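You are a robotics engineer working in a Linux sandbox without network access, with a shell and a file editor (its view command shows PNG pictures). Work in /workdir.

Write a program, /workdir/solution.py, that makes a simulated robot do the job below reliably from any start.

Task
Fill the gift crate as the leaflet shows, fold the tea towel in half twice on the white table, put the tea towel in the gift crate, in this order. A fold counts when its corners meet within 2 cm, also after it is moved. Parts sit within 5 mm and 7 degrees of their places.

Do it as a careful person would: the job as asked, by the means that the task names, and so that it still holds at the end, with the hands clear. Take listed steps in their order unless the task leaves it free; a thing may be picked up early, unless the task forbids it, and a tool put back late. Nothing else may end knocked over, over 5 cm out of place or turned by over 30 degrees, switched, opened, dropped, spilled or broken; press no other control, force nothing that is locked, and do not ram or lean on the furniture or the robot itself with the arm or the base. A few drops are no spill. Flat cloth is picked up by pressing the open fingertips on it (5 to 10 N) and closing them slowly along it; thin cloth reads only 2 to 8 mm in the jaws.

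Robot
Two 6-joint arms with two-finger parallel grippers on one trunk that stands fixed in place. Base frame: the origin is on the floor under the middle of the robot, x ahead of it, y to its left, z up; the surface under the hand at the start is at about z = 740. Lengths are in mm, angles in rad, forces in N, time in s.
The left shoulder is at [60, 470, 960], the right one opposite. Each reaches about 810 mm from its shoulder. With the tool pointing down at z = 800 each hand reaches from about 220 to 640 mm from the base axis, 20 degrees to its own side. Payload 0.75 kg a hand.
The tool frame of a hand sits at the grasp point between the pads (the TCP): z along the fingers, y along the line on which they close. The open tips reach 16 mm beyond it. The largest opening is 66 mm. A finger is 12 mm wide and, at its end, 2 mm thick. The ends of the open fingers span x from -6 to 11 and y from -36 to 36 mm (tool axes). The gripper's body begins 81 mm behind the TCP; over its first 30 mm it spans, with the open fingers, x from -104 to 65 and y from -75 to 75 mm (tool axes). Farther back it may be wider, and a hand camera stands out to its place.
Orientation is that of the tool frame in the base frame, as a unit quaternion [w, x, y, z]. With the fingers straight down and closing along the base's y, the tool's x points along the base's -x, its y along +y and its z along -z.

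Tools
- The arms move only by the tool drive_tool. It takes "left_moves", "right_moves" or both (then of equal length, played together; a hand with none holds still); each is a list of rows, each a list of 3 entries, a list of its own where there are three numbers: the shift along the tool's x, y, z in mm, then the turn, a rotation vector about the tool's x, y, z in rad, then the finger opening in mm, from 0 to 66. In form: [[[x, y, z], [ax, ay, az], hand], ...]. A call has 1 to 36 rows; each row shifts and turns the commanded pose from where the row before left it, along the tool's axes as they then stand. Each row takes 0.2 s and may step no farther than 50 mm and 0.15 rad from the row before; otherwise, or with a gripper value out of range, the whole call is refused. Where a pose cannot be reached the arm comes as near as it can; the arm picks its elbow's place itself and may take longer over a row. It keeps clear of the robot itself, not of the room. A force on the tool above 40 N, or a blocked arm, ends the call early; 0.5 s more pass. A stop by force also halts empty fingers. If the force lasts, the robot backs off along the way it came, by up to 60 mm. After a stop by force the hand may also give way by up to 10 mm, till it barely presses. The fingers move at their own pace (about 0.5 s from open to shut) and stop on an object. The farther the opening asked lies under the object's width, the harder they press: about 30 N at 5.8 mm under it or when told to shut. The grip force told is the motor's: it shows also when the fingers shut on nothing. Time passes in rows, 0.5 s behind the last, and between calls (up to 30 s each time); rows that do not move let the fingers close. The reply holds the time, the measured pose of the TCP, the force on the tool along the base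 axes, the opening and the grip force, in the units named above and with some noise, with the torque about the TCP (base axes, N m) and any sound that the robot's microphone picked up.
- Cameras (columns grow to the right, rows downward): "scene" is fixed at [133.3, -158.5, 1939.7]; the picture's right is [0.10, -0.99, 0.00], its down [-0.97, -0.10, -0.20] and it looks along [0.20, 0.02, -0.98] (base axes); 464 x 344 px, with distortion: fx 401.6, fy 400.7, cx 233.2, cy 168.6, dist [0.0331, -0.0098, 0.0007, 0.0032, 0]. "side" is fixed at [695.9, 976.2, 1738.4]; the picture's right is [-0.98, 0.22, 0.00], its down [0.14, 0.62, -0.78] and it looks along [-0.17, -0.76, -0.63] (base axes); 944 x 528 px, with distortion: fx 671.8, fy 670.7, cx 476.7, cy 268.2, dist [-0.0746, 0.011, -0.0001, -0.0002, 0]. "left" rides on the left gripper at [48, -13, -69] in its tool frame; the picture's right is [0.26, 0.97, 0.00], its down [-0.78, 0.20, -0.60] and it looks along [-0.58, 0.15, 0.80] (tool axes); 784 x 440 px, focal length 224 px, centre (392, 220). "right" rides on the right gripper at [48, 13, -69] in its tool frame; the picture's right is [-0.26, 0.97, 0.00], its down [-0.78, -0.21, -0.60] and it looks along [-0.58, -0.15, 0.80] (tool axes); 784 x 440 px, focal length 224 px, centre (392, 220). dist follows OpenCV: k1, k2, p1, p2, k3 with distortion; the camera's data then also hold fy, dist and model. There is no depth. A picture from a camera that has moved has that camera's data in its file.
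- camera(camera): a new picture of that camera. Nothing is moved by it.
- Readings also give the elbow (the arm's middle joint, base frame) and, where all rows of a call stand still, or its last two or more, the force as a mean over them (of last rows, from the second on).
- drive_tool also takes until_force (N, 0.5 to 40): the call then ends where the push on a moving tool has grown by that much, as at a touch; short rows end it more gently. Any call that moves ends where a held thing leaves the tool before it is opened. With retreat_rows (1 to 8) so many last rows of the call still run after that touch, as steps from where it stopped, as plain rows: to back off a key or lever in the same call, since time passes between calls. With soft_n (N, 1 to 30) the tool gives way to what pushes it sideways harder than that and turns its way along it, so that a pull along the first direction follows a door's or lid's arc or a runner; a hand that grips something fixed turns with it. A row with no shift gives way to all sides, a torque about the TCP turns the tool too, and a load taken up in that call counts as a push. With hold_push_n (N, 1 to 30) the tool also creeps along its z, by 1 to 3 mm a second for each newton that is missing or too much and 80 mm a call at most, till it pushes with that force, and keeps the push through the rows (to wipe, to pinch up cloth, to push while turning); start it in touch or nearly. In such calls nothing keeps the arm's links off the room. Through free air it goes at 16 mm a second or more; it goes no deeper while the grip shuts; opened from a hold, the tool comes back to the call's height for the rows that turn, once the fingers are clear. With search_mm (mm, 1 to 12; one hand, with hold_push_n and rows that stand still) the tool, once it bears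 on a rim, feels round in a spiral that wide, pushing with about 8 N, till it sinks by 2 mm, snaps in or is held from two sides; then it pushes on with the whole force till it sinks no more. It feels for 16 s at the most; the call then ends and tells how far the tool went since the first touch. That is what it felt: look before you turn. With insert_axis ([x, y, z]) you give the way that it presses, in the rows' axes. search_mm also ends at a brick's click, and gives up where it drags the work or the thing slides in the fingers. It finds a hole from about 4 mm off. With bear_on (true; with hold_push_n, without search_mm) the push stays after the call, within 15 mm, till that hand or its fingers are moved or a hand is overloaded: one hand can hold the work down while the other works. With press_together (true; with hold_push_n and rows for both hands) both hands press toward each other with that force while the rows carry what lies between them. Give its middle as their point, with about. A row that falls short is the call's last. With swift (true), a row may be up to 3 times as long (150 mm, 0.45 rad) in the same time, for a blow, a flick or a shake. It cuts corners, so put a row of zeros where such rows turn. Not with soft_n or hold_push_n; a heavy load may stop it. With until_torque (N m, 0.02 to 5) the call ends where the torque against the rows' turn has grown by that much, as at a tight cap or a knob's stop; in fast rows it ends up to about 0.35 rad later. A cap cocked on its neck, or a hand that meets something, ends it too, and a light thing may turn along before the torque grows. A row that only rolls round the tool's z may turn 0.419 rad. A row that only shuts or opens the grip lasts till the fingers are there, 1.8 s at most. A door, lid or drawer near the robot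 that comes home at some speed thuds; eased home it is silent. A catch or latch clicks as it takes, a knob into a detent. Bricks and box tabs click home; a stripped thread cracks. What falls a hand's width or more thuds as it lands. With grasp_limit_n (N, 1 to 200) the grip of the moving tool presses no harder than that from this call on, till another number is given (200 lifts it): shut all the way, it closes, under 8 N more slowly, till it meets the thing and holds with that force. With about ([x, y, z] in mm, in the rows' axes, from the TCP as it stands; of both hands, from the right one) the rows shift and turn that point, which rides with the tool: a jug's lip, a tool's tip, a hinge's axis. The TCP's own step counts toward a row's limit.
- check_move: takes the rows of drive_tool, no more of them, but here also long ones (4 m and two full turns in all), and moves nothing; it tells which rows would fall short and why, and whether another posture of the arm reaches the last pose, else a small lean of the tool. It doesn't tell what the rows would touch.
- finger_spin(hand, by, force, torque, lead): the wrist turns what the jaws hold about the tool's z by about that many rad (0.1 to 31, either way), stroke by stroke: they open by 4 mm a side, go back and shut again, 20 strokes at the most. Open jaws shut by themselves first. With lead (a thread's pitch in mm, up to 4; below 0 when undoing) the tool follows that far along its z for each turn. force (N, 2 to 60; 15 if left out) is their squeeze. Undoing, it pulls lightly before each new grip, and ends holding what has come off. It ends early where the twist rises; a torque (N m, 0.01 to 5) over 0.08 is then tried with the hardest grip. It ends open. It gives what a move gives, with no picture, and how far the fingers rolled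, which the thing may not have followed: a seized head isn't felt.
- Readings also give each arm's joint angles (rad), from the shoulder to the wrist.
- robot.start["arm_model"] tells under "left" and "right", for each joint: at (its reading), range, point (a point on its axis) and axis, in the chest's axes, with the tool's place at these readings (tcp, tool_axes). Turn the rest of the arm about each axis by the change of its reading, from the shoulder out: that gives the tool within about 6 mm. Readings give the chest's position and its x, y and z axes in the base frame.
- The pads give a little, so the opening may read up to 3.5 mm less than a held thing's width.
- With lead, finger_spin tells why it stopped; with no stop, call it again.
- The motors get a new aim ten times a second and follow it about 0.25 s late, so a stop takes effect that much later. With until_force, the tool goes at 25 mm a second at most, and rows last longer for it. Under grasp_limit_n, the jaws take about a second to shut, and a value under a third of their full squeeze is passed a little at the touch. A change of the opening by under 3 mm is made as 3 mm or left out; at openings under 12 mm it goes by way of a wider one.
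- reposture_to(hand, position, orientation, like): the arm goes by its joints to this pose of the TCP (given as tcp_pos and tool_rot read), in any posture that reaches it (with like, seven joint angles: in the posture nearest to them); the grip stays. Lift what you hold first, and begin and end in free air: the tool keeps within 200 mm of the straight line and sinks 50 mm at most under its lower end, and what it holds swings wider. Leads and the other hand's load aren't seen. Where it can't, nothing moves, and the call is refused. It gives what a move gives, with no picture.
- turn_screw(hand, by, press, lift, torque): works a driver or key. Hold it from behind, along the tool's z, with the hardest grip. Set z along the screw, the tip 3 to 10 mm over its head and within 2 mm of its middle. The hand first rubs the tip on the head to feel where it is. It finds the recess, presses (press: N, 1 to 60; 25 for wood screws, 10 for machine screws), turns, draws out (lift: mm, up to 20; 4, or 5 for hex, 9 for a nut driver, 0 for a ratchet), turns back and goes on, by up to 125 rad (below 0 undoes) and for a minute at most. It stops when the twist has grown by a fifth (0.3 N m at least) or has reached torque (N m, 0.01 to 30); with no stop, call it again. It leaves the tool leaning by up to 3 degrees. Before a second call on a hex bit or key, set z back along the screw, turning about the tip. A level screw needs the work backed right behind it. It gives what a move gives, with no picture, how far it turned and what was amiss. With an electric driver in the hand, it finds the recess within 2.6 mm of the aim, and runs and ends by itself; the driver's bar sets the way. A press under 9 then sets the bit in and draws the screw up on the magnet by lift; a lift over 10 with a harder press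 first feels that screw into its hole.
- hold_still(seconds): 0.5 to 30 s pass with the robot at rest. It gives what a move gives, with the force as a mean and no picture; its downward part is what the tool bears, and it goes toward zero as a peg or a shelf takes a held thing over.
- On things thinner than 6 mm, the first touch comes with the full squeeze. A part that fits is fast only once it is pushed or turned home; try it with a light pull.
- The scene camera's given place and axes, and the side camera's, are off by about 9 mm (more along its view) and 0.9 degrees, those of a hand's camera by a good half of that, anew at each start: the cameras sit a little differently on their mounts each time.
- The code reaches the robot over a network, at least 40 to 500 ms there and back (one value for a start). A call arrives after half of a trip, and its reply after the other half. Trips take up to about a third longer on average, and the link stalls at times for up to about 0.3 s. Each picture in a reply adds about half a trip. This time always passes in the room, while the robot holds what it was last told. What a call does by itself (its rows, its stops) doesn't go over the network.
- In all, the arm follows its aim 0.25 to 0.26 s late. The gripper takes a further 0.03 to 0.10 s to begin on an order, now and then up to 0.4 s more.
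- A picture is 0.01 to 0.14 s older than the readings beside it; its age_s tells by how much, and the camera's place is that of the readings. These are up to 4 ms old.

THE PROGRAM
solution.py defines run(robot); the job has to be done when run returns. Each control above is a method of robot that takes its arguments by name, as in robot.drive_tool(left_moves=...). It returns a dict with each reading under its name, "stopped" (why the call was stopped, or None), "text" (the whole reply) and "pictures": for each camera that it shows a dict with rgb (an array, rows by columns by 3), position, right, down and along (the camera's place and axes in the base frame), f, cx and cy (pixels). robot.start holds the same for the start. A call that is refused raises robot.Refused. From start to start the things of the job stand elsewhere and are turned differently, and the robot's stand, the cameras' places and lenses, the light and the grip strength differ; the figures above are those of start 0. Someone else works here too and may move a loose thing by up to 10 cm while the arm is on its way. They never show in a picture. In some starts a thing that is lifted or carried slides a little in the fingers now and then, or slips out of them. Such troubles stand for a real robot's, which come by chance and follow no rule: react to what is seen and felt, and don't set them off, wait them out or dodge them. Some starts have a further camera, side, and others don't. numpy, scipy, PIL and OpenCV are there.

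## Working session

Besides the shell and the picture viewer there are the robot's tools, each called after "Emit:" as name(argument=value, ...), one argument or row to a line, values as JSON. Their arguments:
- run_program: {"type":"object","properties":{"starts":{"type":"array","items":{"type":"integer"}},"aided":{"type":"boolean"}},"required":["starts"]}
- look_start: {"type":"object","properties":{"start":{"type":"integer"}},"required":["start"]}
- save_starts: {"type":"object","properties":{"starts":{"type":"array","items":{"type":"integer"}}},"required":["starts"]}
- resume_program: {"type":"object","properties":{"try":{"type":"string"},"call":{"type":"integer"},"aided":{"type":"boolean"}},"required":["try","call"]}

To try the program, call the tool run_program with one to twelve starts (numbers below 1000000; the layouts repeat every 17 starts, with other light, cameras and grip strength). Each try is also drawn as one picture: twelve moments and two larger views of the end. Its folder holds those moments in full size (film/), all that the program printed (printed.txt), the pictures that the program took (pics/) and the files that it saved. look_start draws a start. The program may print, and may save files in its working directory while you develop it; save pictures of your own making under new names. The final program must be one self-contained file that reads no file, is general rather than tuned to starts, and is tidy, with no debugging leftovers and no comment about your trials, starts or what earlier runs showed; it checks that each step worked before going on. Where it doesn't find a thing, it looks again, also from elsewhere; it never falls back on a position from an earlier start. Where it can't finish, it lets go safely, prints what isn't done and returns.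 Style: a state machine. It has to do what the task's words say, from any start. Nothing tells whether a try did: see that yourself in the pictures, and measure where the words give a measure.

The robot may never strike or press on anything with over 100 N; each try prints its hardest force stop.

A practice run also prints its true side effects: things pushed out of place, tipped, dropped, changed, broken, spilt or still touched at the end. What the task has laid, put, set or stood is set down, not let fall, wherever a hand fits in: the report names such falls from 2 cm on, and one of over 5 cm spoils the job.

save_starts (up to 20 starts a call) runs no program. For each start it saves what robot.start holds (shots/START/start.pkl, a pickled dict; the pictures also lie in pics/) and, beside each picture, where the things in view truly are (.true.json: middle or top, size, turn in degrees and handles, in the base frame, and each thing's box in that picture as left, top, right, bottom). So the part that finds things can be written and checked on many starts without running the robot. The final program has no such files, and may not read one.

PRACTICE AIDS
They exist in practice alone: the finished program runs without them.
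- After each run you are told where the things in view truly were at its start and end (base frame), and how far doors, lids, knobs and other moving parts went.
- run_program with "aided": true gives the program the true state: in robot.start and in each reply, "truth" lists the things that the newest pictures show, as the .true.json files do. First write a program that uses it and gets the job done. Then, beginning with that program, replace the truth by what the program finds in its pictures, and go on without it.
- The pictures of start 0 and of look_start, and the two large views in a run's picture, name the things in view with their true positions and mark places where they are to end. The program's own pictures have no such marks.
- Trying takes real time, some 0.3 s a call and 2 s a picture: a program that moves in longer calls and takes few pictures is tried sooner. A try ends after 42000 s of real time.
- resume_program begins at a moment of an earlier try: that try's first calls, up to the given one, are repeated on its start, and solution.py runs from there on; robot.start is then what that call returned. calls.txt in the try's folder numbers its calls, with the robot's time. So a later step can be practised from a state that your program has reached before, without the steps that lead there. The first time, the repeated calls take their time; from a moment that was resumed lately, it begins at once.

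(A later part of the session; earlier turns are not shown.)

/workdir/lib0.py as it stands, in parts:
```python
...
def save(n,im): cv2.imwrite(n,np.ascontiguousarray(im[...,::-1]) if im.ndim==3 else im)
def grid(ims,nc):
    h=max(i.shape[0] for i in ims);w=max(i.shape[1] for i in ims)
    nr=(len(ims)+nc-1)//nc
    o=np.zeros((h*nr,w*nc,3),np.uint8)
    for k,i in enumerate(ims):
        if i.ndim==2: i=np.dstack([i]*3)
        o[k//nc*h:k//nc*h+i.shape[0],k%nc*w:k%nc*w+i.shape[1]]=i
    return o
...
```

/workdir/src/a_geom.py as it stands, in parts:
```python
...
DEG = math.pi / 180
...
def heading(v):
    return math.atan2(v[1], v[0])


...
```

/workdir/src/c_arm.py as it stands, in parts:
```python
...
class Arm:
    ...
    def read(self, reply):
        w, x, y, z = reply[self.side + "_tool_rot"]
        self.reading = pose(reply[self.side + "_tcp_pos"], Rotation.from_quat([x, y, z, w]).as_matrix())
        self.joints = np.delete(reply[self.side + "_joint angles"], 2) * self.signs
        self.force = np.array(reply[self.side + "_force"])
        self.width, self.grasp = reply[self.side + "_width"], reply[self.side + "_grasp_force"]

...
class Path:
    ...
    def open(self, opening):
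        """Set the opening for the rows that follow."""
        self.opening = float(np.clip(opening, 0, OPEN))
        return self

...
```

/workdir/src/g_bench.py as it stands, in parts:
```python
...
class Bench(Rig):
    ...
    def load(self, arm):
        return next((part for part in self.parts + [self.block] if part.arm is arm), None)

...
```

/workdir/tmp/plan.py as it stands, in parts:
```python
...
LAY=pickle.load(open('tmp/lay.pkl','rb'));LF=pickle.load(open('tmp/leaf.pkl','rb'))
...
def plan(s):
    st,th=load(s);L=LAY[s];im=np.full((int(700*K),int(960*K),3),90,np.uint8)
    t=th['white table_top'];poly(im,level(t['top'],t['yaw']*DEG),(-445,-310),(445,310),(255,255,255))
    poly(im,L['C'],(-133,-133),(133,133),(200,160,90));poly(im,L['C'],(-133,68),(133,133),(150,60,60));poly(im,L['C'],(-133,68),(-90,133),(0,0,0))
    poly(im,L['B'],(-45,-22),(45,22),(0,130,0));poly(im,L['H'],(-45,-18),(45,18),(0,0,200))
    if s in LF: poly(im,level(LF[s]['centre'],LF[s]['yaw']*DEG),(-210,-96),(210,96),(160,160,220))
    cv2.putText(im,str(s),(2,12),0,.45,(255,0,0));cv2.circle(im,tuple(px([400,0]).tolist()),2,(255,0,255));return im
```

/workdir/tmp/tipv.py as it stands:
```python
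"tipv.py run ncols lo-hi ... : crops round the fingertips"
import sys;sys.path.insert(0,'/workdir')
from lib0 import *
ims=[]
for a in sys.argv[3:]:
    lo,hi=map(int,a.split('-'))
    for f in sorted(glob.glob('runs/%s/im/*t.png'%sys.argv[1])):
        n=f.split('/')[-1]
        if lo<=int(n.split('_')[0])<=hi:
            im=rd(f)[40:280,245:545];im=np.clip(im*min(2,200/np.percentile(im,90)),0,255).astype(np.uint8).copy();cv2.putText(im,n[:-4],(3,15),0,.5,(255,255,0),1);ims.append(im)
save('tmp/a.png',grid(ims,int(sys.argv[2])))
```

View /workdir/tmp/a.png

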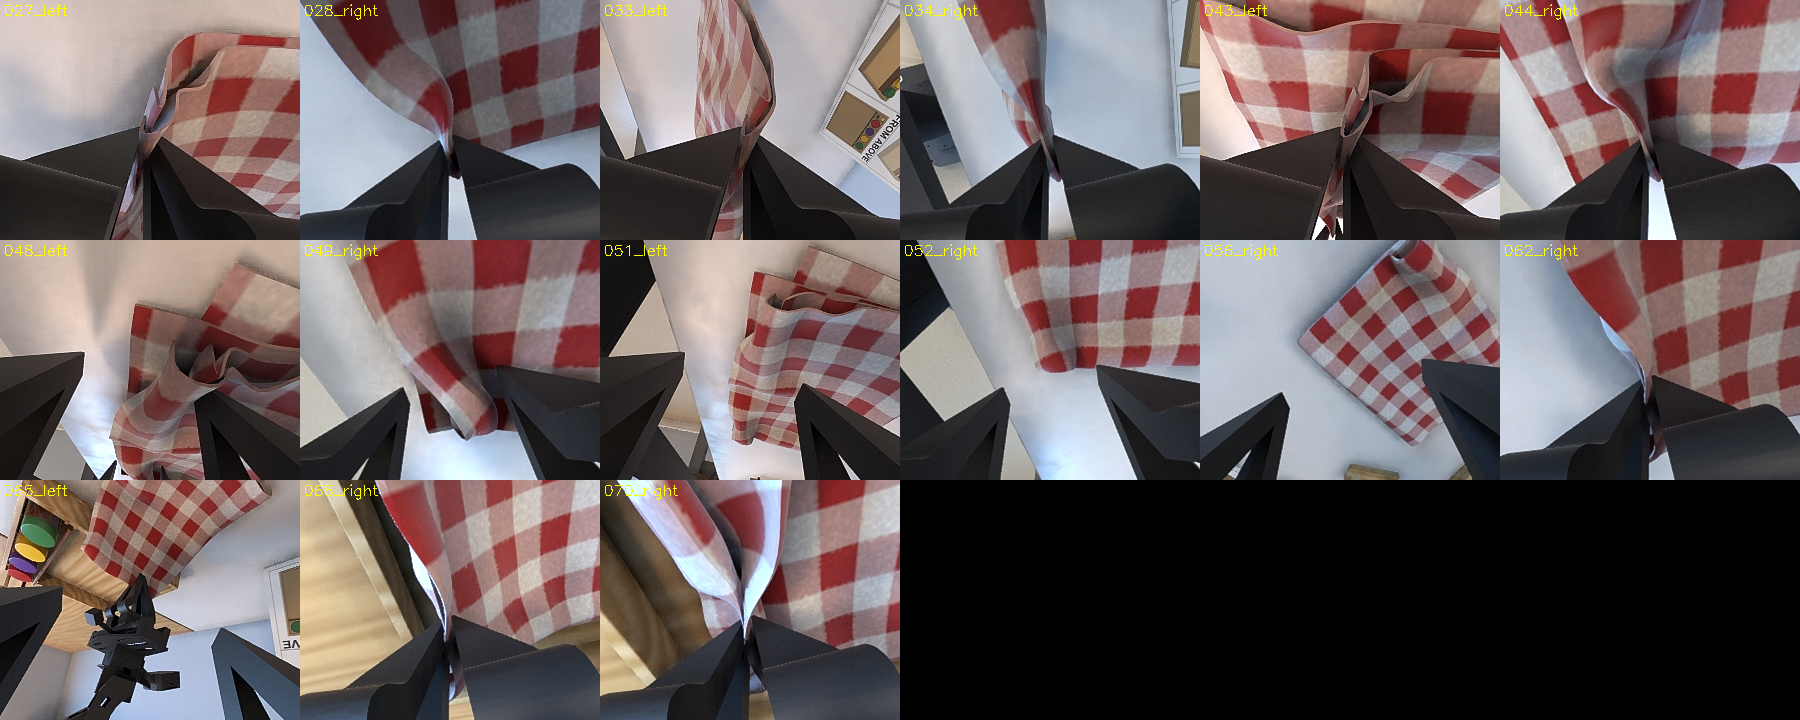

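```bash
cd /workdir; grep "TRIAL\|RES" runs/033*/dbg.txt | cut -c1-230; grep -v " off \|route" runs/034*/dbg.txt | cut -c1-220 | sed -n 14,50p; python3 tmp/tipv.py 034_start102 6 27-70
```

```text
[15 642s] TRIAL R (36, 3, 2.6, 0.5, 20) top-low [3. 1.]
[24 656s] RES 2.0 [0. 1. 0.] 4 [-24.   6.   1.] [-18.   5.   2.] | held [ 1. 71.] 44.6 | after [-28.  -2.   1.] [-19.  -1.   2.]
[24 656s] TRIAL L (36, 3, 2.6, 0.5, 20) top-low [ -9. -13.]
[33 669s] RES 2.4 [ 2. -2.  0.] 3 [-15.  -9.  28.] [-31.  -1.  12.] | held [90. 84.] 44.8 | after [-26.  15.   3.] [-38.   1.   1.]
[33 669s] TRIAL R (36, 3, 2.0, 0, 4) top-low [8. 1.]
[44 683s] RES 3.2 [ 2. -1. -0.] 1 [-29.  22.   1.] [-23.  25.   3.] | held [69. 73.] 44.8 | after [-36.   9.   1.] [-32.   9.   1.]
[44 683s] TRIAL L (36, 3, 2.0, 0, 4) top-low [-11. -13.]
[55 697s] RES 5.6 [3. 2. 0.] 10 [-20. -27.  25.] [-35. -30.  17.] | held [95. 89.] 44.8 | after [-35.   1.   9.] [-45.  -9.   6.]
[55 697s] TRIAL R (36, 4, 2.0, 1, 4) top-low [4. 1.]
[66 713s] RES 8.6 [ 6.  3. -0.] 5 [-22. -13.   2.] [-18. -13.   3.] | held [21. 72.] 45.2 | after [-42.  32.   7.] [-25.  32.  37.]
[66 713s] TRIAL L (36, 4, 2.0, 1, 4) top-low [-11. -17.]
[77 728s] RES 8.6 [ 1. -6.  1.] 5 [-15. -12.  24.] [-33. -12.  15.] | held [88. 79.] 44.6 | after [-30.  -6.  10.] [-37. -29.  19.]
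[77 728s] TRIAL R (36, 3, 2.0, 0, 14) top-low [ 20. -38.]
[86 740s] RES 6.0 [-2. -3.  2.] 3 [-40.  24.  31.] [-7. 52. 16.] | held [93. 68.] 45.2 | after [-52.   8.  14.] [-28.  72.  17.]
[86 740s] TRIAL L (36, 3, 2.0, 0, 14) top-low [-17. -28.]
[95 752s] RES 3.0 [2. 0. 0.] 11 [-20. -18.  14.] [-42. -39.   8.] | held [87. 74.] 45.6 | after [-30.  -3.   9.] [-46. -38.   7.]
[95 752s] TRIAL R (46, 3, 2.0, 0.5, 4) top-low [ 24. -66.]
[106 767s] RES 7.0 [3. 0. 2.] 2 [-27. -21.   1.] [-25.  42.  14.] | held [72. 69.] 55.2 | after [-35.  -9.   1.] [-32.  77.  21.]
[106 767s] TRIAL L (46, 3, 2.0, 0.5, 4) top-low [ -7. -26.]
[117 783s] RES 3.2 [ 4. -0.  0.] 2 [-11.  -5.  16.] [-28. -18.  27.] | held [87. 95.] 54.4 | after [-18.  12.   1.] [-41. -23.  10.]
[117 783s] TRIAL R (36, 7, 1.0, 0.5, 4) top-low [ -1. -97.]
[128 797s] RES 0.0 [4. 1. 2.] 7 [-46.   0.   3.] [-39.  71.  24.] | held [ 1. 19.] 44.6 | after [-49. -18.   0.] [-40.  60.  20.]
[128 797s] TRIAL L (36, 7, 1.0, 0.5, 4) top-low [-14. -34.]
[139 812s] RES 8.0 [ 1. -5.  1.] 8 [-20.  -9.  25.] [-38. -41.   2.] | held [94. 53.] 44.4 | after [-30.   9.   3.] [-45. -40.   5.]
[25 661s]   pressed (7.6, array([ 0., -4.,  0.]), 1) (8.4, array([ 1., -4., -0.]), 8) [260. -70. 741.] [281. 186. 744.] [276. 179. 742.] [267. -71. 742.]
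[28 664s]   lifted [2.8, 3.6] [262. -62. 768.] [281. 186. 744.] [276. 179. 742.] [271. -64. 773.]
[29 668s]   drew [2.8, 3.4] [ 280.    9. 1069.] [ 429.   -8. 1070.] | [ 260.   12. 1064.] [267.  23. 799.] [257.  13. 811.] [ 268.   11. 1069.]
[30 670s]   drew [2.8, 3.4] [ 294.   43. 1069.] [ 418.  -43. 1070.] | [ 278.   55. 1065.] [282.  56. 797.] [275.  68. 812.] [ 284.   49. 1070.]
[31 671s]   drew [2.8, 3.4] [ 321.   68. 1069.] [ 391.  -69. 1070.] | [ 312.   85. 1065.] [317.  86. 798.] [313.  97. 812.] [ 314.   77. 1070.]
[32 673s]   drew [2.8, 3.4] [ 355.   75. 1070.] [ 355.  -78. 1070.] | [ 354.   93. 1068.] [360.  95. 799.] [358. 108. 815.] [ 352.   85. 1071.]
[35 673s] == SECOND_FOLD
[36 676s]   drew [2.8, 3.4] [ 257.   96. 1061.] [ 256.  -55. 1061.] | [ 257.  115. 1058.] [235. 120. 791.] [235. 132. 807.] [ 254.  107. 1062.]
[37 679s]   drew [2.8, 3.4] [ 180.   96. 1056.] [ 179.  -56. 1055.] | [ 180.  115. 1052.] [186. 118. 784.] [182. 131. 800.] [ 178.  108. 1056.]
[38 680s]   drew [2.8, 3.4] [180.  96. 970.] [179. -54. 970.] | [180. 115. 967.] [189. 113. 698.] [192. 129. 714.] [178. 107. 971.]
[39 685s]   drew [2.8, 3.4] [475.  97. 855.] [475. -55. 855.] | [474. 114. 854.] [274. 127. 741.] [296. 144. 744.] [472. 105. 857.]
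[40 685s]   laid 216.0 107.6 -14.0
[40 685s]   corner None True [274. 128.] -40 11 true [ 0. -1.  1.]
[40 685s]   corner None True [276. -67.] 48 7 true [ -2. 194.   1.]
[41 688s]   drew [2.8, 3.4] [367. 104. 802.] [367. -40. 803.] | [367. 122. 802.] [273. 127. 741.] [295. 144. 745.] [365. 114. 805.]
[41 688s]   aim ('left', array([330., 101., 744.]), -101, 28) ('right', array([329., -38., 743.]), -89, 7)
[43 691s]   corner left False [273. 130.] -40 10 true [-0. -3.  1.]
[44 691s]   corner right False [269. -69.] 50 0 true [ 64. 178.  31.]
[44 691s]   aim ('left', array([306., 101., 744.]), -101, 28) ('right', array([305., -38., 743.]), -89, 7)
[49 697s]   opened [ 5.8 -3.3  3.3 -0.6 -0.4  0.4] [ 3.7  1.9  2.8  0.2 -0.4 -0.2] [306. 121. 745.] [278. 128. 741.] [304. 145. 743.] [293. 120. 744.] [13, 31, 29, 27, 24, 17]
[52 700s] FOLDED [304. 122. 746.] [278. 128. 741.] [303. 145. 743.] [291. 120. 744.] [13, 30, 27, 27, 23, 15]
[54 704s]   sides [155.4656982421875, 213.6683349609375]
[54 704s] == STOW
[56 708s]   aim ('right', array([351., -47., 745.]), 1, 7)
[60 716s]   pressed (2.8, array([ 4., -4., -1.]), 11) [297. 122. 746.] [273. 126. 741.] [297. 143. 743.] [287. 119. 744.]
[62 719s]   lifted [2.8] [296. 123. 746.] [272. 127. 741.] [297. 144. 743.] [286. 120. 744.]
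[63 725s]   drew [2.8] [ 470. -323.  813.] | [ 393. -187.  746.] [ 369. -187.  741.] [ 390. -166.  743.] [ 383. -191.  744.]
[66 734s]   drew [2.8] [ 472. -579.  807.] | [ 393. -423.  750.] [ 384. -425.  747.] [ 413. -397.  750.] [ 389. -422.  748.]
[69 736s]   drew [2.8] [ 473. -557.  768.] | [ 393. -423.  750.] [ 384. -424.  747.] [ 413. -397.  750.] [ 388. -422.  748.]
[71 736s] LOW [60. 47. 10.] [59. 56.  7.] [85. 27. 10.] [61. 52.  8.] [5, 39, 9, 35, 32, 4]
[72 743s]   drew [2.8] [ 468. -312. 1033.] | [ 412. -314.  845.] [ 399. -318.  847.] [ 431. -311.  815.] [ 407. -314.  847.]
[75 753s]   drew [2.8] [ 474. -556.  769.] | [ 401. -419.  747.] [ 382. -426.  747.] [ 421. -392.  749.] [ 394. -414.  749.]
[79 757s] STOWED [63. 39.  7.] [57. 58.  7.] [89. 19.  9.] [69. 46.  9.] [8, 51, 20, 34, 32, 17]
[79 757s] == INSPECT
[81 761s] inspect 3034 [-126.22 -112.96   20.  ] [84.28 58.9  20.  ] [array([-1.,  0.,  0.,  0.,  0.]), array([ 0.8,  1. , -0.5, 22. ,  0. ]), array([ 0.2,  2. , -0.5, 85. ,  0. ]), array([ 0.8,  0. , -0.5, 53. ,  0. ]),
[81 761s] == RETURN_BLOCK
```

View /workdir/tmp/a.png

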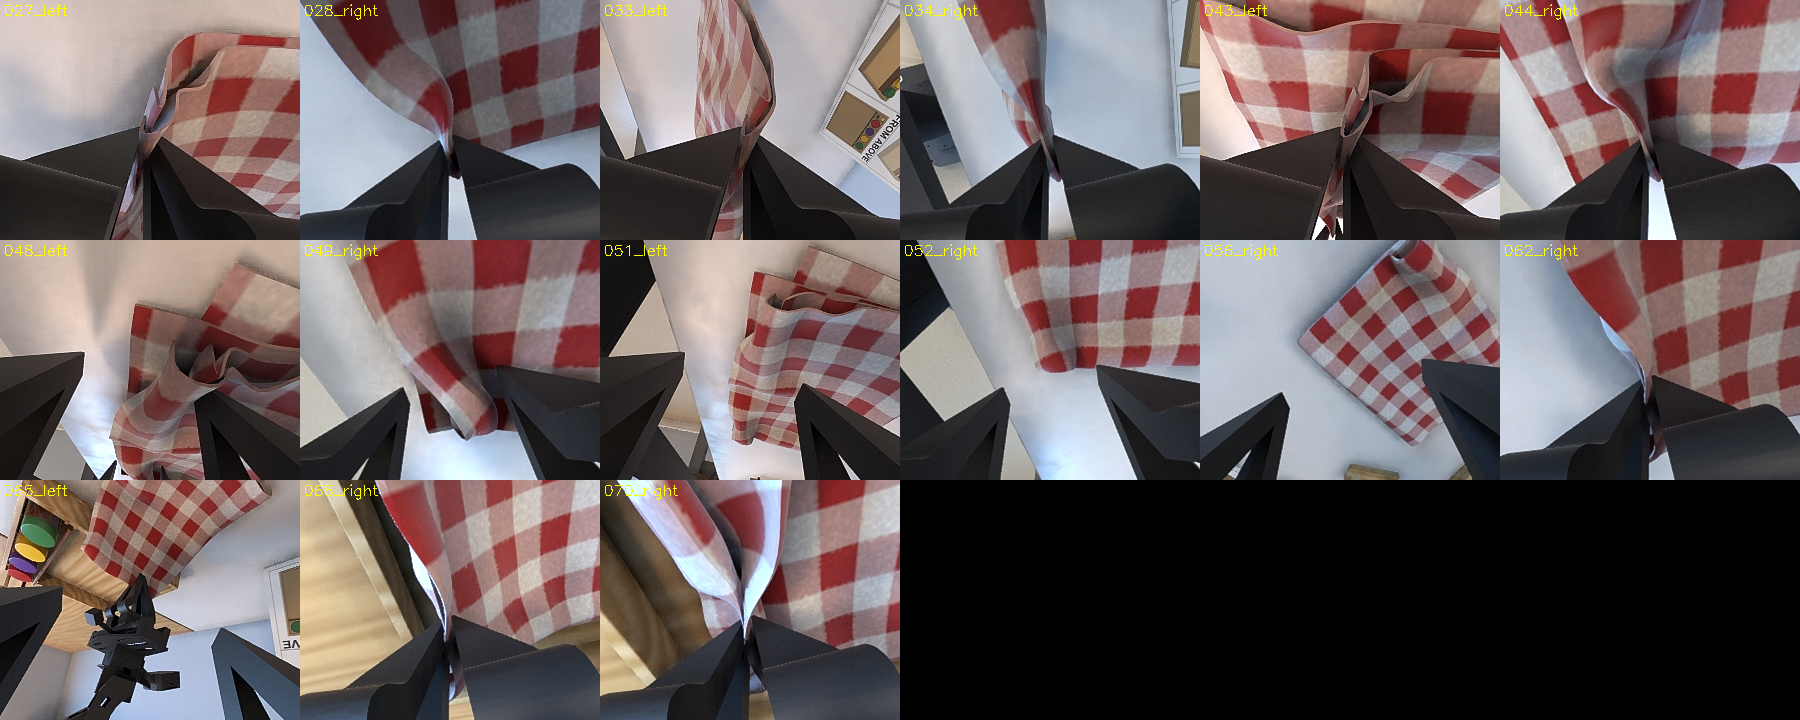

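```bash
cd /workdir; cp src/i_towel.py tmp/i_towel_038.py; cat src/a_geom.py | sed -n 1,177p; cat src/f_plan.py | sed -n 95,182p; cat tmp/fake.py
```

```text
import collections
import contextlib
import copy
import enum
import functools
import itertools
import math
import re

import cv2
import numpy as np
from scipy import ndimage
from scipy.optimize import least_squares
from scipy.spatial import ConvexHull
from scipy.spatial.transform import Rotation

cv2.setNumThreads(1)

# --------------------------------------------------------------------------
# Geometry. Poses are 4x4 matrices, lengths mm, angles rad.
# --------------------------------------------------------------------------

DEG = math.pi / 180
EX, EY, UP = np.eye(3)
TOOL_DOWN = np.diag([-1.0, 1.0, -1.0])


def vec(*v):
    return np.array(v, float)


def norm(v):
    return float(np.linalg.norm(v))


def unit(v):
    v = np.asarray(v, float)
    return v / (np.linalg.norm(v, axis=-1, keepdims=True) + 1e-12)


def wrap(angle, period=2 * math.pi):
    return (angle + period / 2) % period - period / 2


def ramp(x, zero, one):
    return np.clip((x - zero) / (one - zero), 0, 1)


def heading(v):
    return math.atan2(v[1], v[0])


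def toward(angle):
    return vec(math.cos(angle), math.sin(angle), 0)


def at_height(p, z):
    return vec(p[0], p[1], z)


def rot(v):
    return cv2.Rodrigues(np.asarray(v, float))[0]


def rotvec(R):
    return Rotation.from_matrix(R).as_rotvec()


def pose(p=(0, 0, 0), R=np.eye(3)):
    T = np.eye(4)
    T[:3, :3], T[:3, 3] = R, p
    return T


def level(p, yaw=0.0):
    return pose(p, rot(yaw * UP))


def twist(x):
    return pose(x[:3], rot(x[3:6]))


def inv(T):
    return pose(-T[:3, :3].T @ T[:3, 3], T[:3, :3].T)


def apply(T, points):
    return np.asarray(points, float) @ T[:3, :3].T + T[:3, 3]


def shifted(T, d):
    return pose(T[:3, 3] + d, T[:3, :3])


def nudged(T, x):
    """T shifted by x[:3] and turned about its own origin by x[3:], both in base axes."""
    return pose(T[:3, 3] + x[:3], rot(x[3:6]) @ T[:3, :3])


def gap(A, B):
    """The nudge that takes A to B."""
    return np.r_[B[:3, 3] - A[:3, 3], rotvec(B[:3, :3] @ A[:3, :3].T)]


def downward(yaw, lean=0.0, lean_to=None):
    """Tool axes: fingers down, camera looking toward yaw, tips leaning toward lean_to."""
    lean_to = yaw if lean_to is None else lean_to
    return rot(-lean * toward(lean_to + math.pi / 2)) @ rot(yaw * UP) @ TOOL_DOWN


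def tool_yaw(T):
    """The yaw that `downward` takes to give these axes."""
    R = T[:3, :3] @ TOOL_DOWN
    return math.atan2(R[1, 0] - R[0, 1], R[0, 0] + R[1, 1])


def box(lo, hi):
    return np.array(list(itertools.product(*zip(lo, hi))), float)


def cylinder(radius, low, high, sides=16):
    ring = [radius * (1 + 3.3 / sides ** 2) * toward(2 * math.pi * i / sides) for i in range(sides)]
    return np.array([p + z * UP for z in (low, high) for p in ring])


def ellipsoid(radii, height):
    rings = [cylinder(math.cos(a), math.sin(a), -math.sin(a), 12) for a in vec(11, 33, 55, 77) * DEG]
    return np.vstack(rings) * radii + height * UP


def pieces(a, b, length):
    """The line from a to b cut into short edges, as an array (n, 2, 3)."""
    a, b = np.asarray(a, float), np.asarray(b, float)
    p = np.linspace(a, b, max(1, round(norm(b - a) / length)) + 1)
    return np.stack([p[:-1], p[1:]], 1)


class Solid:
    """Convex parts, each given by its corners."""

    def __init__(self, *parts):
        self.parts = [np.asarray(part, float) for part in parts]
        self.planes, self.ridges, self.flanks = [], [], []
        for part in self.parts:
            hull = ConvexHull(part)
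            bends = [(i, j, k) for (i, k), j in np.ndenumerate(hull.neighbors)
                     if i < j and hull.equations[i, :3] @ hull.equations[j, :3] < 0.9999]
            self.planes.append(np.unique(hull.equations.round(4), axis=0))
            self.ridges.append(np.array([part[np.delete(hull.simplices[i], k)] for i, _, k in bends]))
            self.flanks.append(np.array([hull.equations[[i, j]] for i, j, _ in bends]))
        points = np.vstack(self.parts + [pieces(a, b, max(9, norm(b - a) / 30))[:, 0] for a, b in np.concatenate(self.ridges)])
        self.points = points[np.unique((points / 4).round(), axis=0, return_index=True)[1]]
        self.low, self.high = points.min(0), points.max(0)

    def silhouette(self, index, eye):
        """The edges that bound a part as seen from the eye, each with the part on its left."""
        facing = self.flanks[index] @ np.r_[eye, 1] > 0
        edges = self.ridges[index][facing[:, 0] != facing[:, 1]]
        side = np.cross(edges[:, 0] - eye, edges[:, 1] - eye) @ (self.parts[index].mean(0) - eye)
        return np.where(side[:, None, None] < 0, edges, edges[:, ::-1])

    def distance(self, points, far):
        """How near some points come, up to `far`; below zero where they are inside."""
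        points = points[((points > self.low - abs(far)) & (points < self.high + abs(far))).all(1)]
        if not len(points):
            return far
        return min(far, *((planes[:, :3] @ points.T + planes[:, 3:]).max(0).min() for planes in self.planes))


def clearance(solid, T, others, far=30.0):
    """The gap between a solid at T and other solids with their poses, up to `far`."""
    for other, place in others:
        relative = inv(place) @ T
        points = apply(relative, solid.points)
        if (points.min(0) < other.high + abs(far)).all() and (points.max(0) > other.low - abs(far)).all():
            far = solid.distance(apply(inv(relative), other.points), other.distance(points, far))
    return far
    return best


def accesses(arm, part, T, obstacles, placing):
    """(cost, grip, turned pose) for each grip with which the part can be picked at T, or placed there."""
    found = [(*access(arm, part, T, grip, grip.ajar if placing else grip.wide, obstacles), grip)
             for grip in part.grips if grip.final or not placing]
    return sorted(((cost, grip, turned) for cost, turned, grip in found if cost < math.inf), key=lambda o: o[0])


def meeting(part, giver, held, taker, grip):
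    """The cost of passing the part from the grip `held` to `grip`, its pose for that, and the taker's turn."""
    best = (math.inf, None, None)
    places = [(giver.strain(T @ held.tool) + giver.strain(backed(T @ held.tool, 50)) / 3, T)
              for T in (pose(point) @ turn for point in MEETINGS for turn in ROUND)]
    places = [place for place in places if place[0] < 3]
    for turn in part.turns[::2 if part.turns is ROUND else 1]:
        tool = turn @ grip.tool
        room = min(clearance(hand(grip.wide), backed(tool, coming), [(hand(held.wide), backed(held.tool, leaving))])
                   for coming, leaving in ((50, 0), (0, 0), (0, 25), (0, 50)))
        if room > 12:
            crowding = 3 * ramp(room, 30, 12) ** 2
            best = cheapest([best] + [(crowding + cost + taker.strain(T @ tool) + taker.strain(backed(T @ tool, 60)) / 3,
                                       T, turn) for cost, T in places if crowding + cost < best[0]])
    return best


def handover(part, giver, picks, taker, placings):
    """The cheapest (cost, pick, placing, meeting pose, turn) that joins a pick with a placing."""
    best = (math.inf, None)
    pairs = sorted(itertools.product(picks, placings), key=lambda pair: pair[0][0] + pair[1][0])
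    for pick, placing in pairs:
        if pick[0] + placing[0] + 1.5 >= best[0]:
            break
        if norm(apply(pick[1].tool, TIP) - apply(placing[1].tool, TIP)) > 25:
            cost, T, turn = meeting(part, giver, pick[1], taker, placing[1])
            best = cheapest([best, (cost + pick[0] + placing[0], pick, placing, T, turn)])
    return best


def route(arm, T, opening, load, obstacles):
    """A path to T, lifted as far as is needed to pass the obstacles. `load` is the part in the hand."""
    shape = hand(round(max(arm.width, opening)))

    def room(tool):
        carried = [(shape, tool)] + ([] if load is None else [(load.model, tool @ load.in_hand)])
        return np.array([min(clearance(*body, [obstacle], 22) for body in carried) for obstacle in obstacles])

    def raised(tool, z):
        inward = unit(at_height(arm.shoulder - tool[:3, 3], 0))
        lifted = [shifted(tool, (z - tool[2, 3]) * (UP + slope * inward)) for slope in (0, 0.4, 1)]
        return next((above for above in lifted if z > tool[2, 3] and arm.strain(above) < math.inf), tool)
    start = arm.goal
    enough, options = np.minimum(room(start), room(T)) - 2, []
    for lift in (0, 25, 50, 85, 130, 200):
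        z = min(start[2, 3], T[2, 3]) + lift
        stops = [start, raised(start, z), raised(T, z), T]
        least = np.min([room(tool) for A, B in zip(stops, stops[1:]) for tool in arm.between(A, B, 30)], 0)
        lack = (np.maximum(enough - least, 0) * (1 + 9 * ramp(least, 12, 0))).sum()
        options.append((lack + lift / 12, stops))
        if lack < 2:
            break
    dbg('  route', arm.side, [round(o[0]) for o in options]) if len(options) > 1 else 0  # DEV
    stops, path = cheapest(options)[1], Path(arm).open(opening)
    for A, B in zip(stops, stops[1:]):
        if A is not B:
            path.swing(B, 100 if load is None else 60)
    return path


def side_look(arm, tool, obstacles):
    """A pose from which the hand's camera sees what lies between the fingertips at `tool` from one side."""
    def cost(T):
        return arm.strain(T) + 20 * ramp(clearance(hand(OPEN), T, obstacles), 25, 5)
    poses = [backed(tool @ pose(TIP, rot(angle * EX)) @ pose(-TIP), 95) for angle in (-0.55, 0.55)]
    least, T = cheapest((cost(T), T) for T in poses)
    return T if least < 12 else None


def gaze(arm, point, distance, yaw=0.0, lean=0.25):
    """A pose from which the hand's camera sees a point past the fingers; yaw counts from the arm's own way."""
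    options, way = [], heading(point - arm.shoulder)
    for more_lean, less_yaw in itertools.product((0, 0.15, -0.15, 0.3, 0.45, 0.6, 0.75), (1, 0.5, 0)):
        R = downward(way + yaw * less_yaw, lean + more_lean)
        T = pose(point - R @ (vec(48, 0, -69) + distance * unit((-0.2, 0, 1))), R)
        options.append((arm.strain(T) + 3 * abs(more_lean) + 2 * (1 - less_yaw) + 9 * ramp(T[2, 3], 880, 840), T))
    cost, T = cheapest(options)
    return T if cost < 9 or distance > 700 else gaze(arm, point, distance + 60, yaw, lean)
"dry run of the whole job against a kinematic stand-in (no pictures): tests planning and code paths"
exec(open('exp/v2.py').read()); exec(open('exp/dev.py').read())
import time,traceback,sys
LAY=pickle.load(open('tmp/lay.pkl','rb'));LF=pickle.load(open('tmp/leaf.pkl','rb'))
LF[1]=dict(centre=(779,146,873),yaw=-90);LF[10]=dict(centre=(737,65,873),yaw=-87)
V='-v' in sys.argv
def dbg(*a):
    if a[0]=='TROUBLE': print('   ',[(x.name,x.lineno) for x in traceback.extract_tb(a[2].__traceback__)][1:4])
    if V or a[0] in ('TROUBLE','trail','site','set aside','block to','unreachable','HIT'): print('  ',*a)
def checkpoint(j): dbg('==',j.state.name)
gaps=seat_err=lambda *a:0
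class F: pass
class RB:
    Refused=type("R",(Exception,),{})
    truth={}
    def camera(s,camera): pass
def go(s):
    global LOG,own
    LOG=r=RB();r.start,th=load(0);job=Job(r);b=job.bench;l=LAY[s];th=load(s)[1];r.truth={'tea towel':0};r.rows=0
    def run(*paths,**o):
        n=max((len(p.rows) for p in paths),default=0);r.rows+=n+4;worst=99
        for i in range(n):
            for p in paths:
                if not p.rows: continue
                a=p.arm;old=a.command;a.command,a.opening,a.aim,a.trim,a.play=p.rows[min(i,len(p.rows)-1)];a.joints=a.aim;a.reading=a.links(a.aim)[2]
                g=gap(old,a.command);assert norm(g[:3])<150 and norm(g[3:])<.45,g
                a.width=max(a.opening,r.w.get(a,2))
                c=clearance(hand(round(a.width)),a.pose,b.things(job.packer.part or b.block)+[(hand(round(b.other(a).width)),b.other(a).pose),(ROOM,pose(-12*UP))],5)
                worst=min(worst,c)
                if c<0 and V: print('     hit',a.side,i,n,round(c),a.pose[:3,3].round(),[k for k,o in enumerate(b.things(job.packer.part or b.block)+[(hand(round(b.other(a).width)),b.other(a).pose)]) if clearance(hand(round(a.width)),a.pose,[o],5)<0])
        if worst<-3.5: dbg('HIT',job.state.name,round(worst),job.packer.part and job.packer.part.name)
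    r.w={};b.run=run
    def look(arm=None,alone=False):
        v=F();v.arm=arm;v.hidden=0;v.cover=lambda *a:0;return v
    b.look=look;b.check_load=b.look_at_crate=lambda *a:None
    ci=job.packer.close_in
    def close_in(arm,part,grip,*a): r.w[arm]=grip.width;return ci(arm,part,grip,*a)
    job.packer.close_in=close_in;job.packer.sight=lambda arm,part,belief:belief
    def cp(*a): r.w={};return True
    job.packer.seated=cp
    b.marks[CRATE]=b.survey.landmark(l['C']);b.block.pose=l['B'];t=LF[s];b.fixtures={HOLDER:l['H'],LEAFLET:level(at_height(t['centre'],740),(t['yaw']+90)*DEG)@pose((-96,0,0))}
    t=th['white table_top']['top'];b.edges=(t[0]-310,t[1]+445);c=np.array(th['tea towel']['corners']);c[:,2]=740;b.heap=Solid(np.vstack([c,(c+c.mean(0))/2+55*UP]))
    for p in b.parts: p.pose=l['B']@IN_BLOCK if p.name=='divider' else l['H']@IN_HOLDER[p.name] if p.name in IN_HOLDER else l[p.name]
    f=job.folder
    def patch(v):
        n=job.state.name;S=f.site
        if n=='LIFT_TOWEL': return np.vstack([c,c*.9+.1*c.mean(0)])
        if n=='TAKE_EDGE': return np.array([S+(5,35,0),S+(5,140,0)])
        if n=='SPREAD' or n=='SECOND_FOLD' and f.yaws: return np.array([S+(5,0,0),S+(5,100,0)])
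        if n=='STOW': return np.array([k.tip+75*EX for k in f.corners])
        return np.array([k.tip+d*EX for k in f.corners for d in (0,210 if n=='FIRST_FOLD' else 150)])
    f.patch=patch;b.towel_points=lambda *a,**k:np.zeros((1,3))
    def own(): return np.zeros((1,3))
    f.corner_in=lambda v,e,r=0:(e,True)
    f.lowest_in=lambda a,g:((a.pose@a.seat)[:3,3],tips(b.other(a))+(30,-20,-(380+10*(s%8))))
    job.state=State.NEXT_PART
    if '-t' in sys.argv:
        for p in b.parts: p.packed=True
    b.park();t0=time.time()
    try: job.run()
    except Exception: print(traceback.format_exc(limit=-3))
    print(s,job.state.name,'sim',r.rows//5,'cpu',round(time.time()-t0),flush=True)
for s in [int(a) for a in sys.argv[1:] if a[0]!='-'] or range(17): go(s)
```

```bash
cd /workdir; cat tmp/plan.py; python3 tmp/plan.py; python3 tmp/fake.py -t 2>&1 | grep -v "^    \[" | cut -c1-150
```

```text
exec(open('exp/v2.py').read())
LAY=pickle.load(open('tmp/lay.pkl','rb'));LF=pickle.load(open('tmp/leaf.pkl','rb'))
K=.27
def px(P): P=np.asarray(P,float); return np.round(np.stack([(500-P[...,1])*K,(850-P[...,0])*K],-1)).astype(np.int32)
def poly(im,T,lo,hi,c,fill=True):
    q=px(apply(T,[a for a,b in rectangle(lo,hi,0)]))
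    cv2.fillPoly(im,[q],c) if fill else cv2.polylines(im,[q],True,c)
def plan(s):
    st,th=load(s);L=LAY[s];im=np.full((int(700*K),int(960*K),3),90,np.uint8)
    t=th['white table_top'];poly(im,level(t['top'],t['yaw']*DEG),(-445,-310),(445,310),(255,255,255))
    poly(im,L['C'],(-133,-133),(133,133),(200,160,90));poly(im,L['C'],(-133,68),(133,133),(150,60,60));poly(im,L['C'],(-133,68),(-90,133),(0,0,0))
    poly(im,L['B'],(-45,-22),(45,22),(0,130,0));poly(im,L['H'],(-45,-18),(45,18),(0,0,200))
    if s in LF: poly(im,level(LF[s]['centre'],LF[s]['yaw']*DEG),(-210,-96),(210,96),(160,160,220))
    cv2.putText(im,str(s),(2,12),0,.45,(255,0,0));cv2.circle(im,tuple(px([400,0]).tolist()),2,(255,0,255));return im
   site [260. 100. 740.] 0.0 0.0
   block to [622. 268. 740.]
   HIT TURN_TOWEL -6 None
   HIT TURN_TOWEL -6 None
   block to [405. 265. 740.]
The crate is filled, and the folded towel lies in it.
0 DONE sim 259 cpu 13
   site [310. 100. 740.] 45.79301256742124 51.0
   HIT TURN_TOWEL -6 None
The crate is filled, and the folded towel lies in it.
1 DONE sim 221 cpu 12
   site [310.  70. 740.] 37.107950630558946 51.0
   HIT TURN_TOWEL -8 None
The crate is filled, and the folded towel lies in it.
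2 DONE sim 223 cpu 10
   site [310. 100. 740.] 126.0 96.0
   HIT TURN_TOWEL -6 None
The crate is filled, and the folded towel lies in it.
3 DONE sim 222 cpu 11
   site [260. 100. 740.] 84.0 81.0
   HIT TURN_TOWEL -5 None
The crate is filled, and the folded towel lies in it.
4 DONE sim 219 cpu 10
   site [260. 170. 740.] 60.0 0.0
   block to [646. 364. 740.]
   block to [413. 340. 740.]
The crate is filled, and the folded towel lies in it.
5 DONE sim 256 cpu 14
   site [310. 100. 740.] 144.0 66.0
   HIT TURN_TOWEL -6 None
The crate is filled, and the folded towel lies in it.
6 DONE sim 223 cpu 13
   site [310. 140. 740.] 66.0 0.0
   block to [718. 328. 740.]
   HIT STOW -10 None
   block to [461. 216. 740.]
The crate is filled, and the folded towel lies in it.
7 DONE sim 261 cpu 14
   site [260. 100. 740.] 113.4063490286148 0.0
   block to [430. 364. 740.]
   HIT TURN_TOWEL -6 None
   HIT TURN_TOWEL -6 None
   block to [429. 268. 740.]
The crate is filled, and the folded towel lies in it.
8 DONE sim 253 cpu 12
   site [260.  70. 740.] 126.0 63.0
   HIT TURN_TOWEL -6 None
The crate is filled, and the folded towel lies in it.
9 DONE sim 220 cpu 14
   site [260.  70. 740.] 135.1332675546625 36.0
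   HIT TURN_TOWEL -6 None
The crate is filled, and the folded towel lies in it.
10 DONE sim 221 cpu 15
   site [310. 130. 740.] 42.0 51.0
   HIT TURN_TOWEL -6 None
   HIT STOW -6 None
The crate is filled, and the folded towel lies in it.
11 DONE sim 220 cpu 15
   site [260.  70. 740.] 34.98571136907181 45.0
   HIT TURN_TOWEL -6 None
The crate is filled, and the folded towel lies in it.
12 DONE sim 218 cpu 17
   site [260. 100. 740.] 69.26037828369118 84.0
   HIT TURN_TOWEL -5 None
The crate is filled, and the folded towel lies in it.
13 DONE sim 218 cpu 14
   site [310.  70. 740.] 64.13267497929584 42.0
   HIT TURN_TOWEL -8 None
The crate is filled, and the folded towel lies in it.
14 DONE sim 221 cpu 18
   site [260. 180. 740.] 61.846584384264915 0.0
   block to [730. 364. 740.]
   TROUBLE TURN_TOWEL the hands cannot get there
   TROUBLE TURN_TOWEL the hands cannot get there
Stopped, because in step TURN_TOWEL the hands cannot get there. Not done: the towel is not folded and in the crate.
15 TURN_TOWEL sim 317 cpu 21
   site [260. 100. 740.] 66.0 0.0
   block to [418. 340. 740.]
   HIT TURN_TOWEL -6 None
   HIT TURN_TOWEL -6 None
   block to [413. 239. 740.]
The crate is filled, and the folded towel lies in it.
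16 DONE sim 252 cpu 16
```

View /workdir/tmp/a.png

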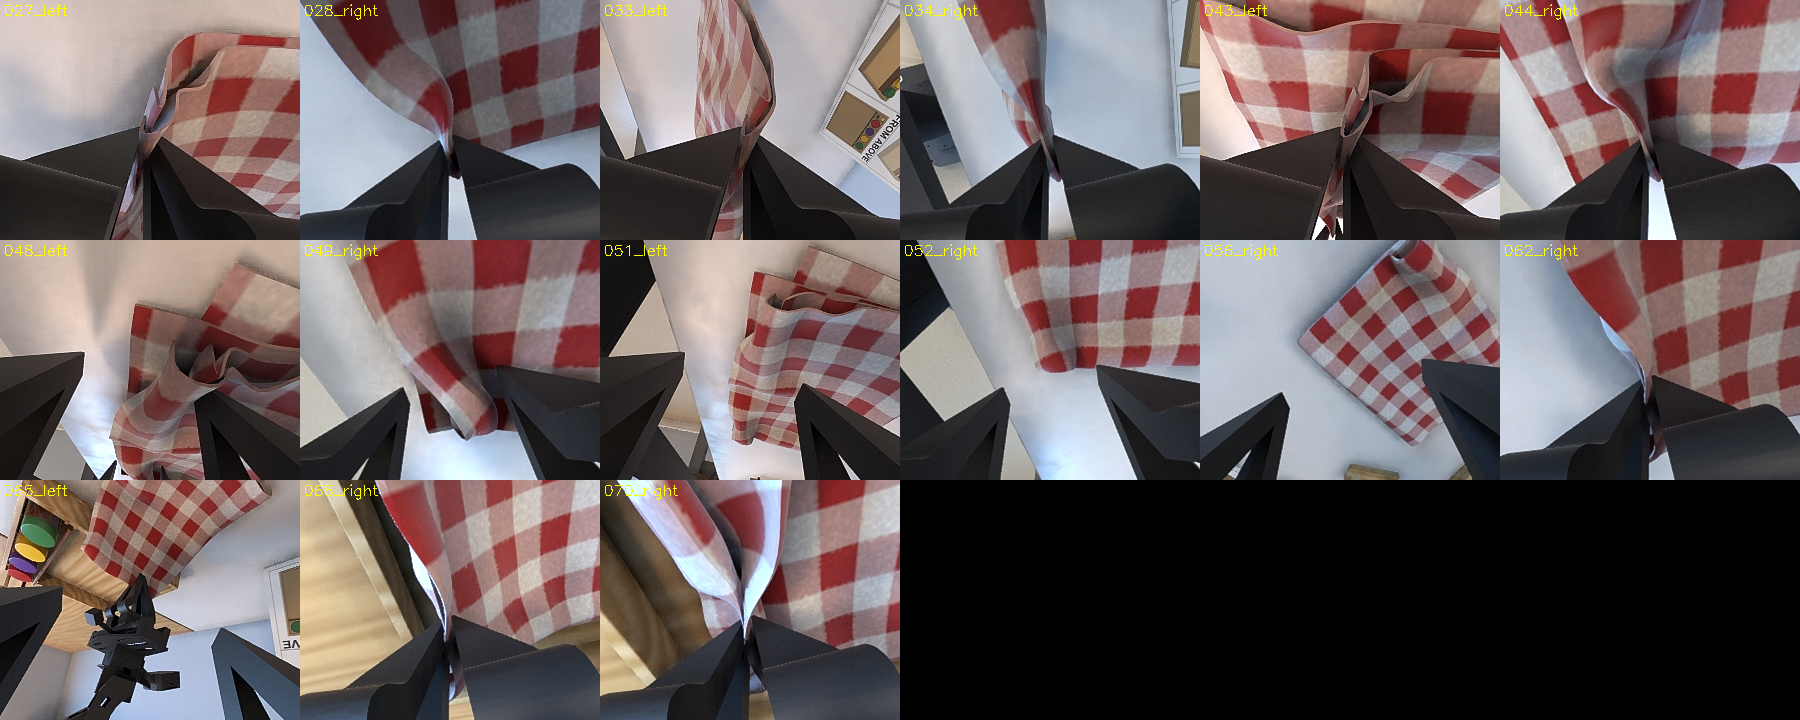

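```bash
cd /workdir; cat > tmp/plans.py <<'E'
exec(open('tmp/plan.py').read())
save('tmp/a.png',grid([plan(s) for s in range(17)],6))
for s in range(17):
    L=LAY[s];print(s,'crate',L['C'][:2,3].round(),round(heading(L['C'][:3,0])/DEG),'holder',L['H'][:2,3].round(),'block',L['B'][:2,3].round(),'table',load(s)[1]['white table_top']['top'][:2])
E
python3 tmp/plans.py
```

```text
0 crate [ 435. -477.] 89 holder [527. 138.] block [405. 265.] table [530.0, -100.0]
1 crate [ 430. -234.] -93 holder [592. 327.] block [413. 341.] table [580.0, 50.0]
2 crate [ 435. -332.] -92 holder [601. 223.] block [410. 299.] table [580.0, -50.0]
3 crate [ 482. -356.] -179 holder [709. 413.] block [405. 380.] table [580.0, 50.0]
4 crate [ 423. -270.] 93 holder [591. 346.] block [379. 354.] table [530.0, 0.0]
5 crate [ 410. -189.] -174 holder [590. 254.] block [413. 340.] table [530.0, 0.0]
6 crate [ 618. -385.] -56 holder [644. 424.] block [406. 348.] table [580.0, 50.0]
7 crate [ 444. -220.] -6 holder [626. 325.] block [461. 216.] table [580.0, -50.0]
8 crate [ 439. -323.] -102 holder [609. 355.] block [429. 268.] table [530.0, 0.0]
9 crate [ 429. -357.] 98 holder [578. 374.] block [433. 318.] table [530.0, 0.0]
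10 crate [ 416. -375.] 85 holder [607. 374.] block [442. 295.] table [530.0, 0.0]
11 crate [ 416. -197.] 88 holder [628. 282.] block [433. 356.] table [580.0, 0.0]
12 crate [ 420. -261.] 86 holder [538. 286.] block [370. 301.] table [530.0, 0.0]
13 crate [ 393. -295.] -89 holder [592. 292.] block [424. 367.] table [530.0, 0.0]
14 crate [ 438. -345.] -91 holder [628. 234.] block [473. 301.] table [580.0, -50.0]
15 crate [ 460. -175.] 10 holder [632. 363.] block [419. 278.] table [530.0, 0.0]
16 crate [ 399. -280.] -91 holder [588. 276.] block [413. 239.] table [530.0, -50.0]
```

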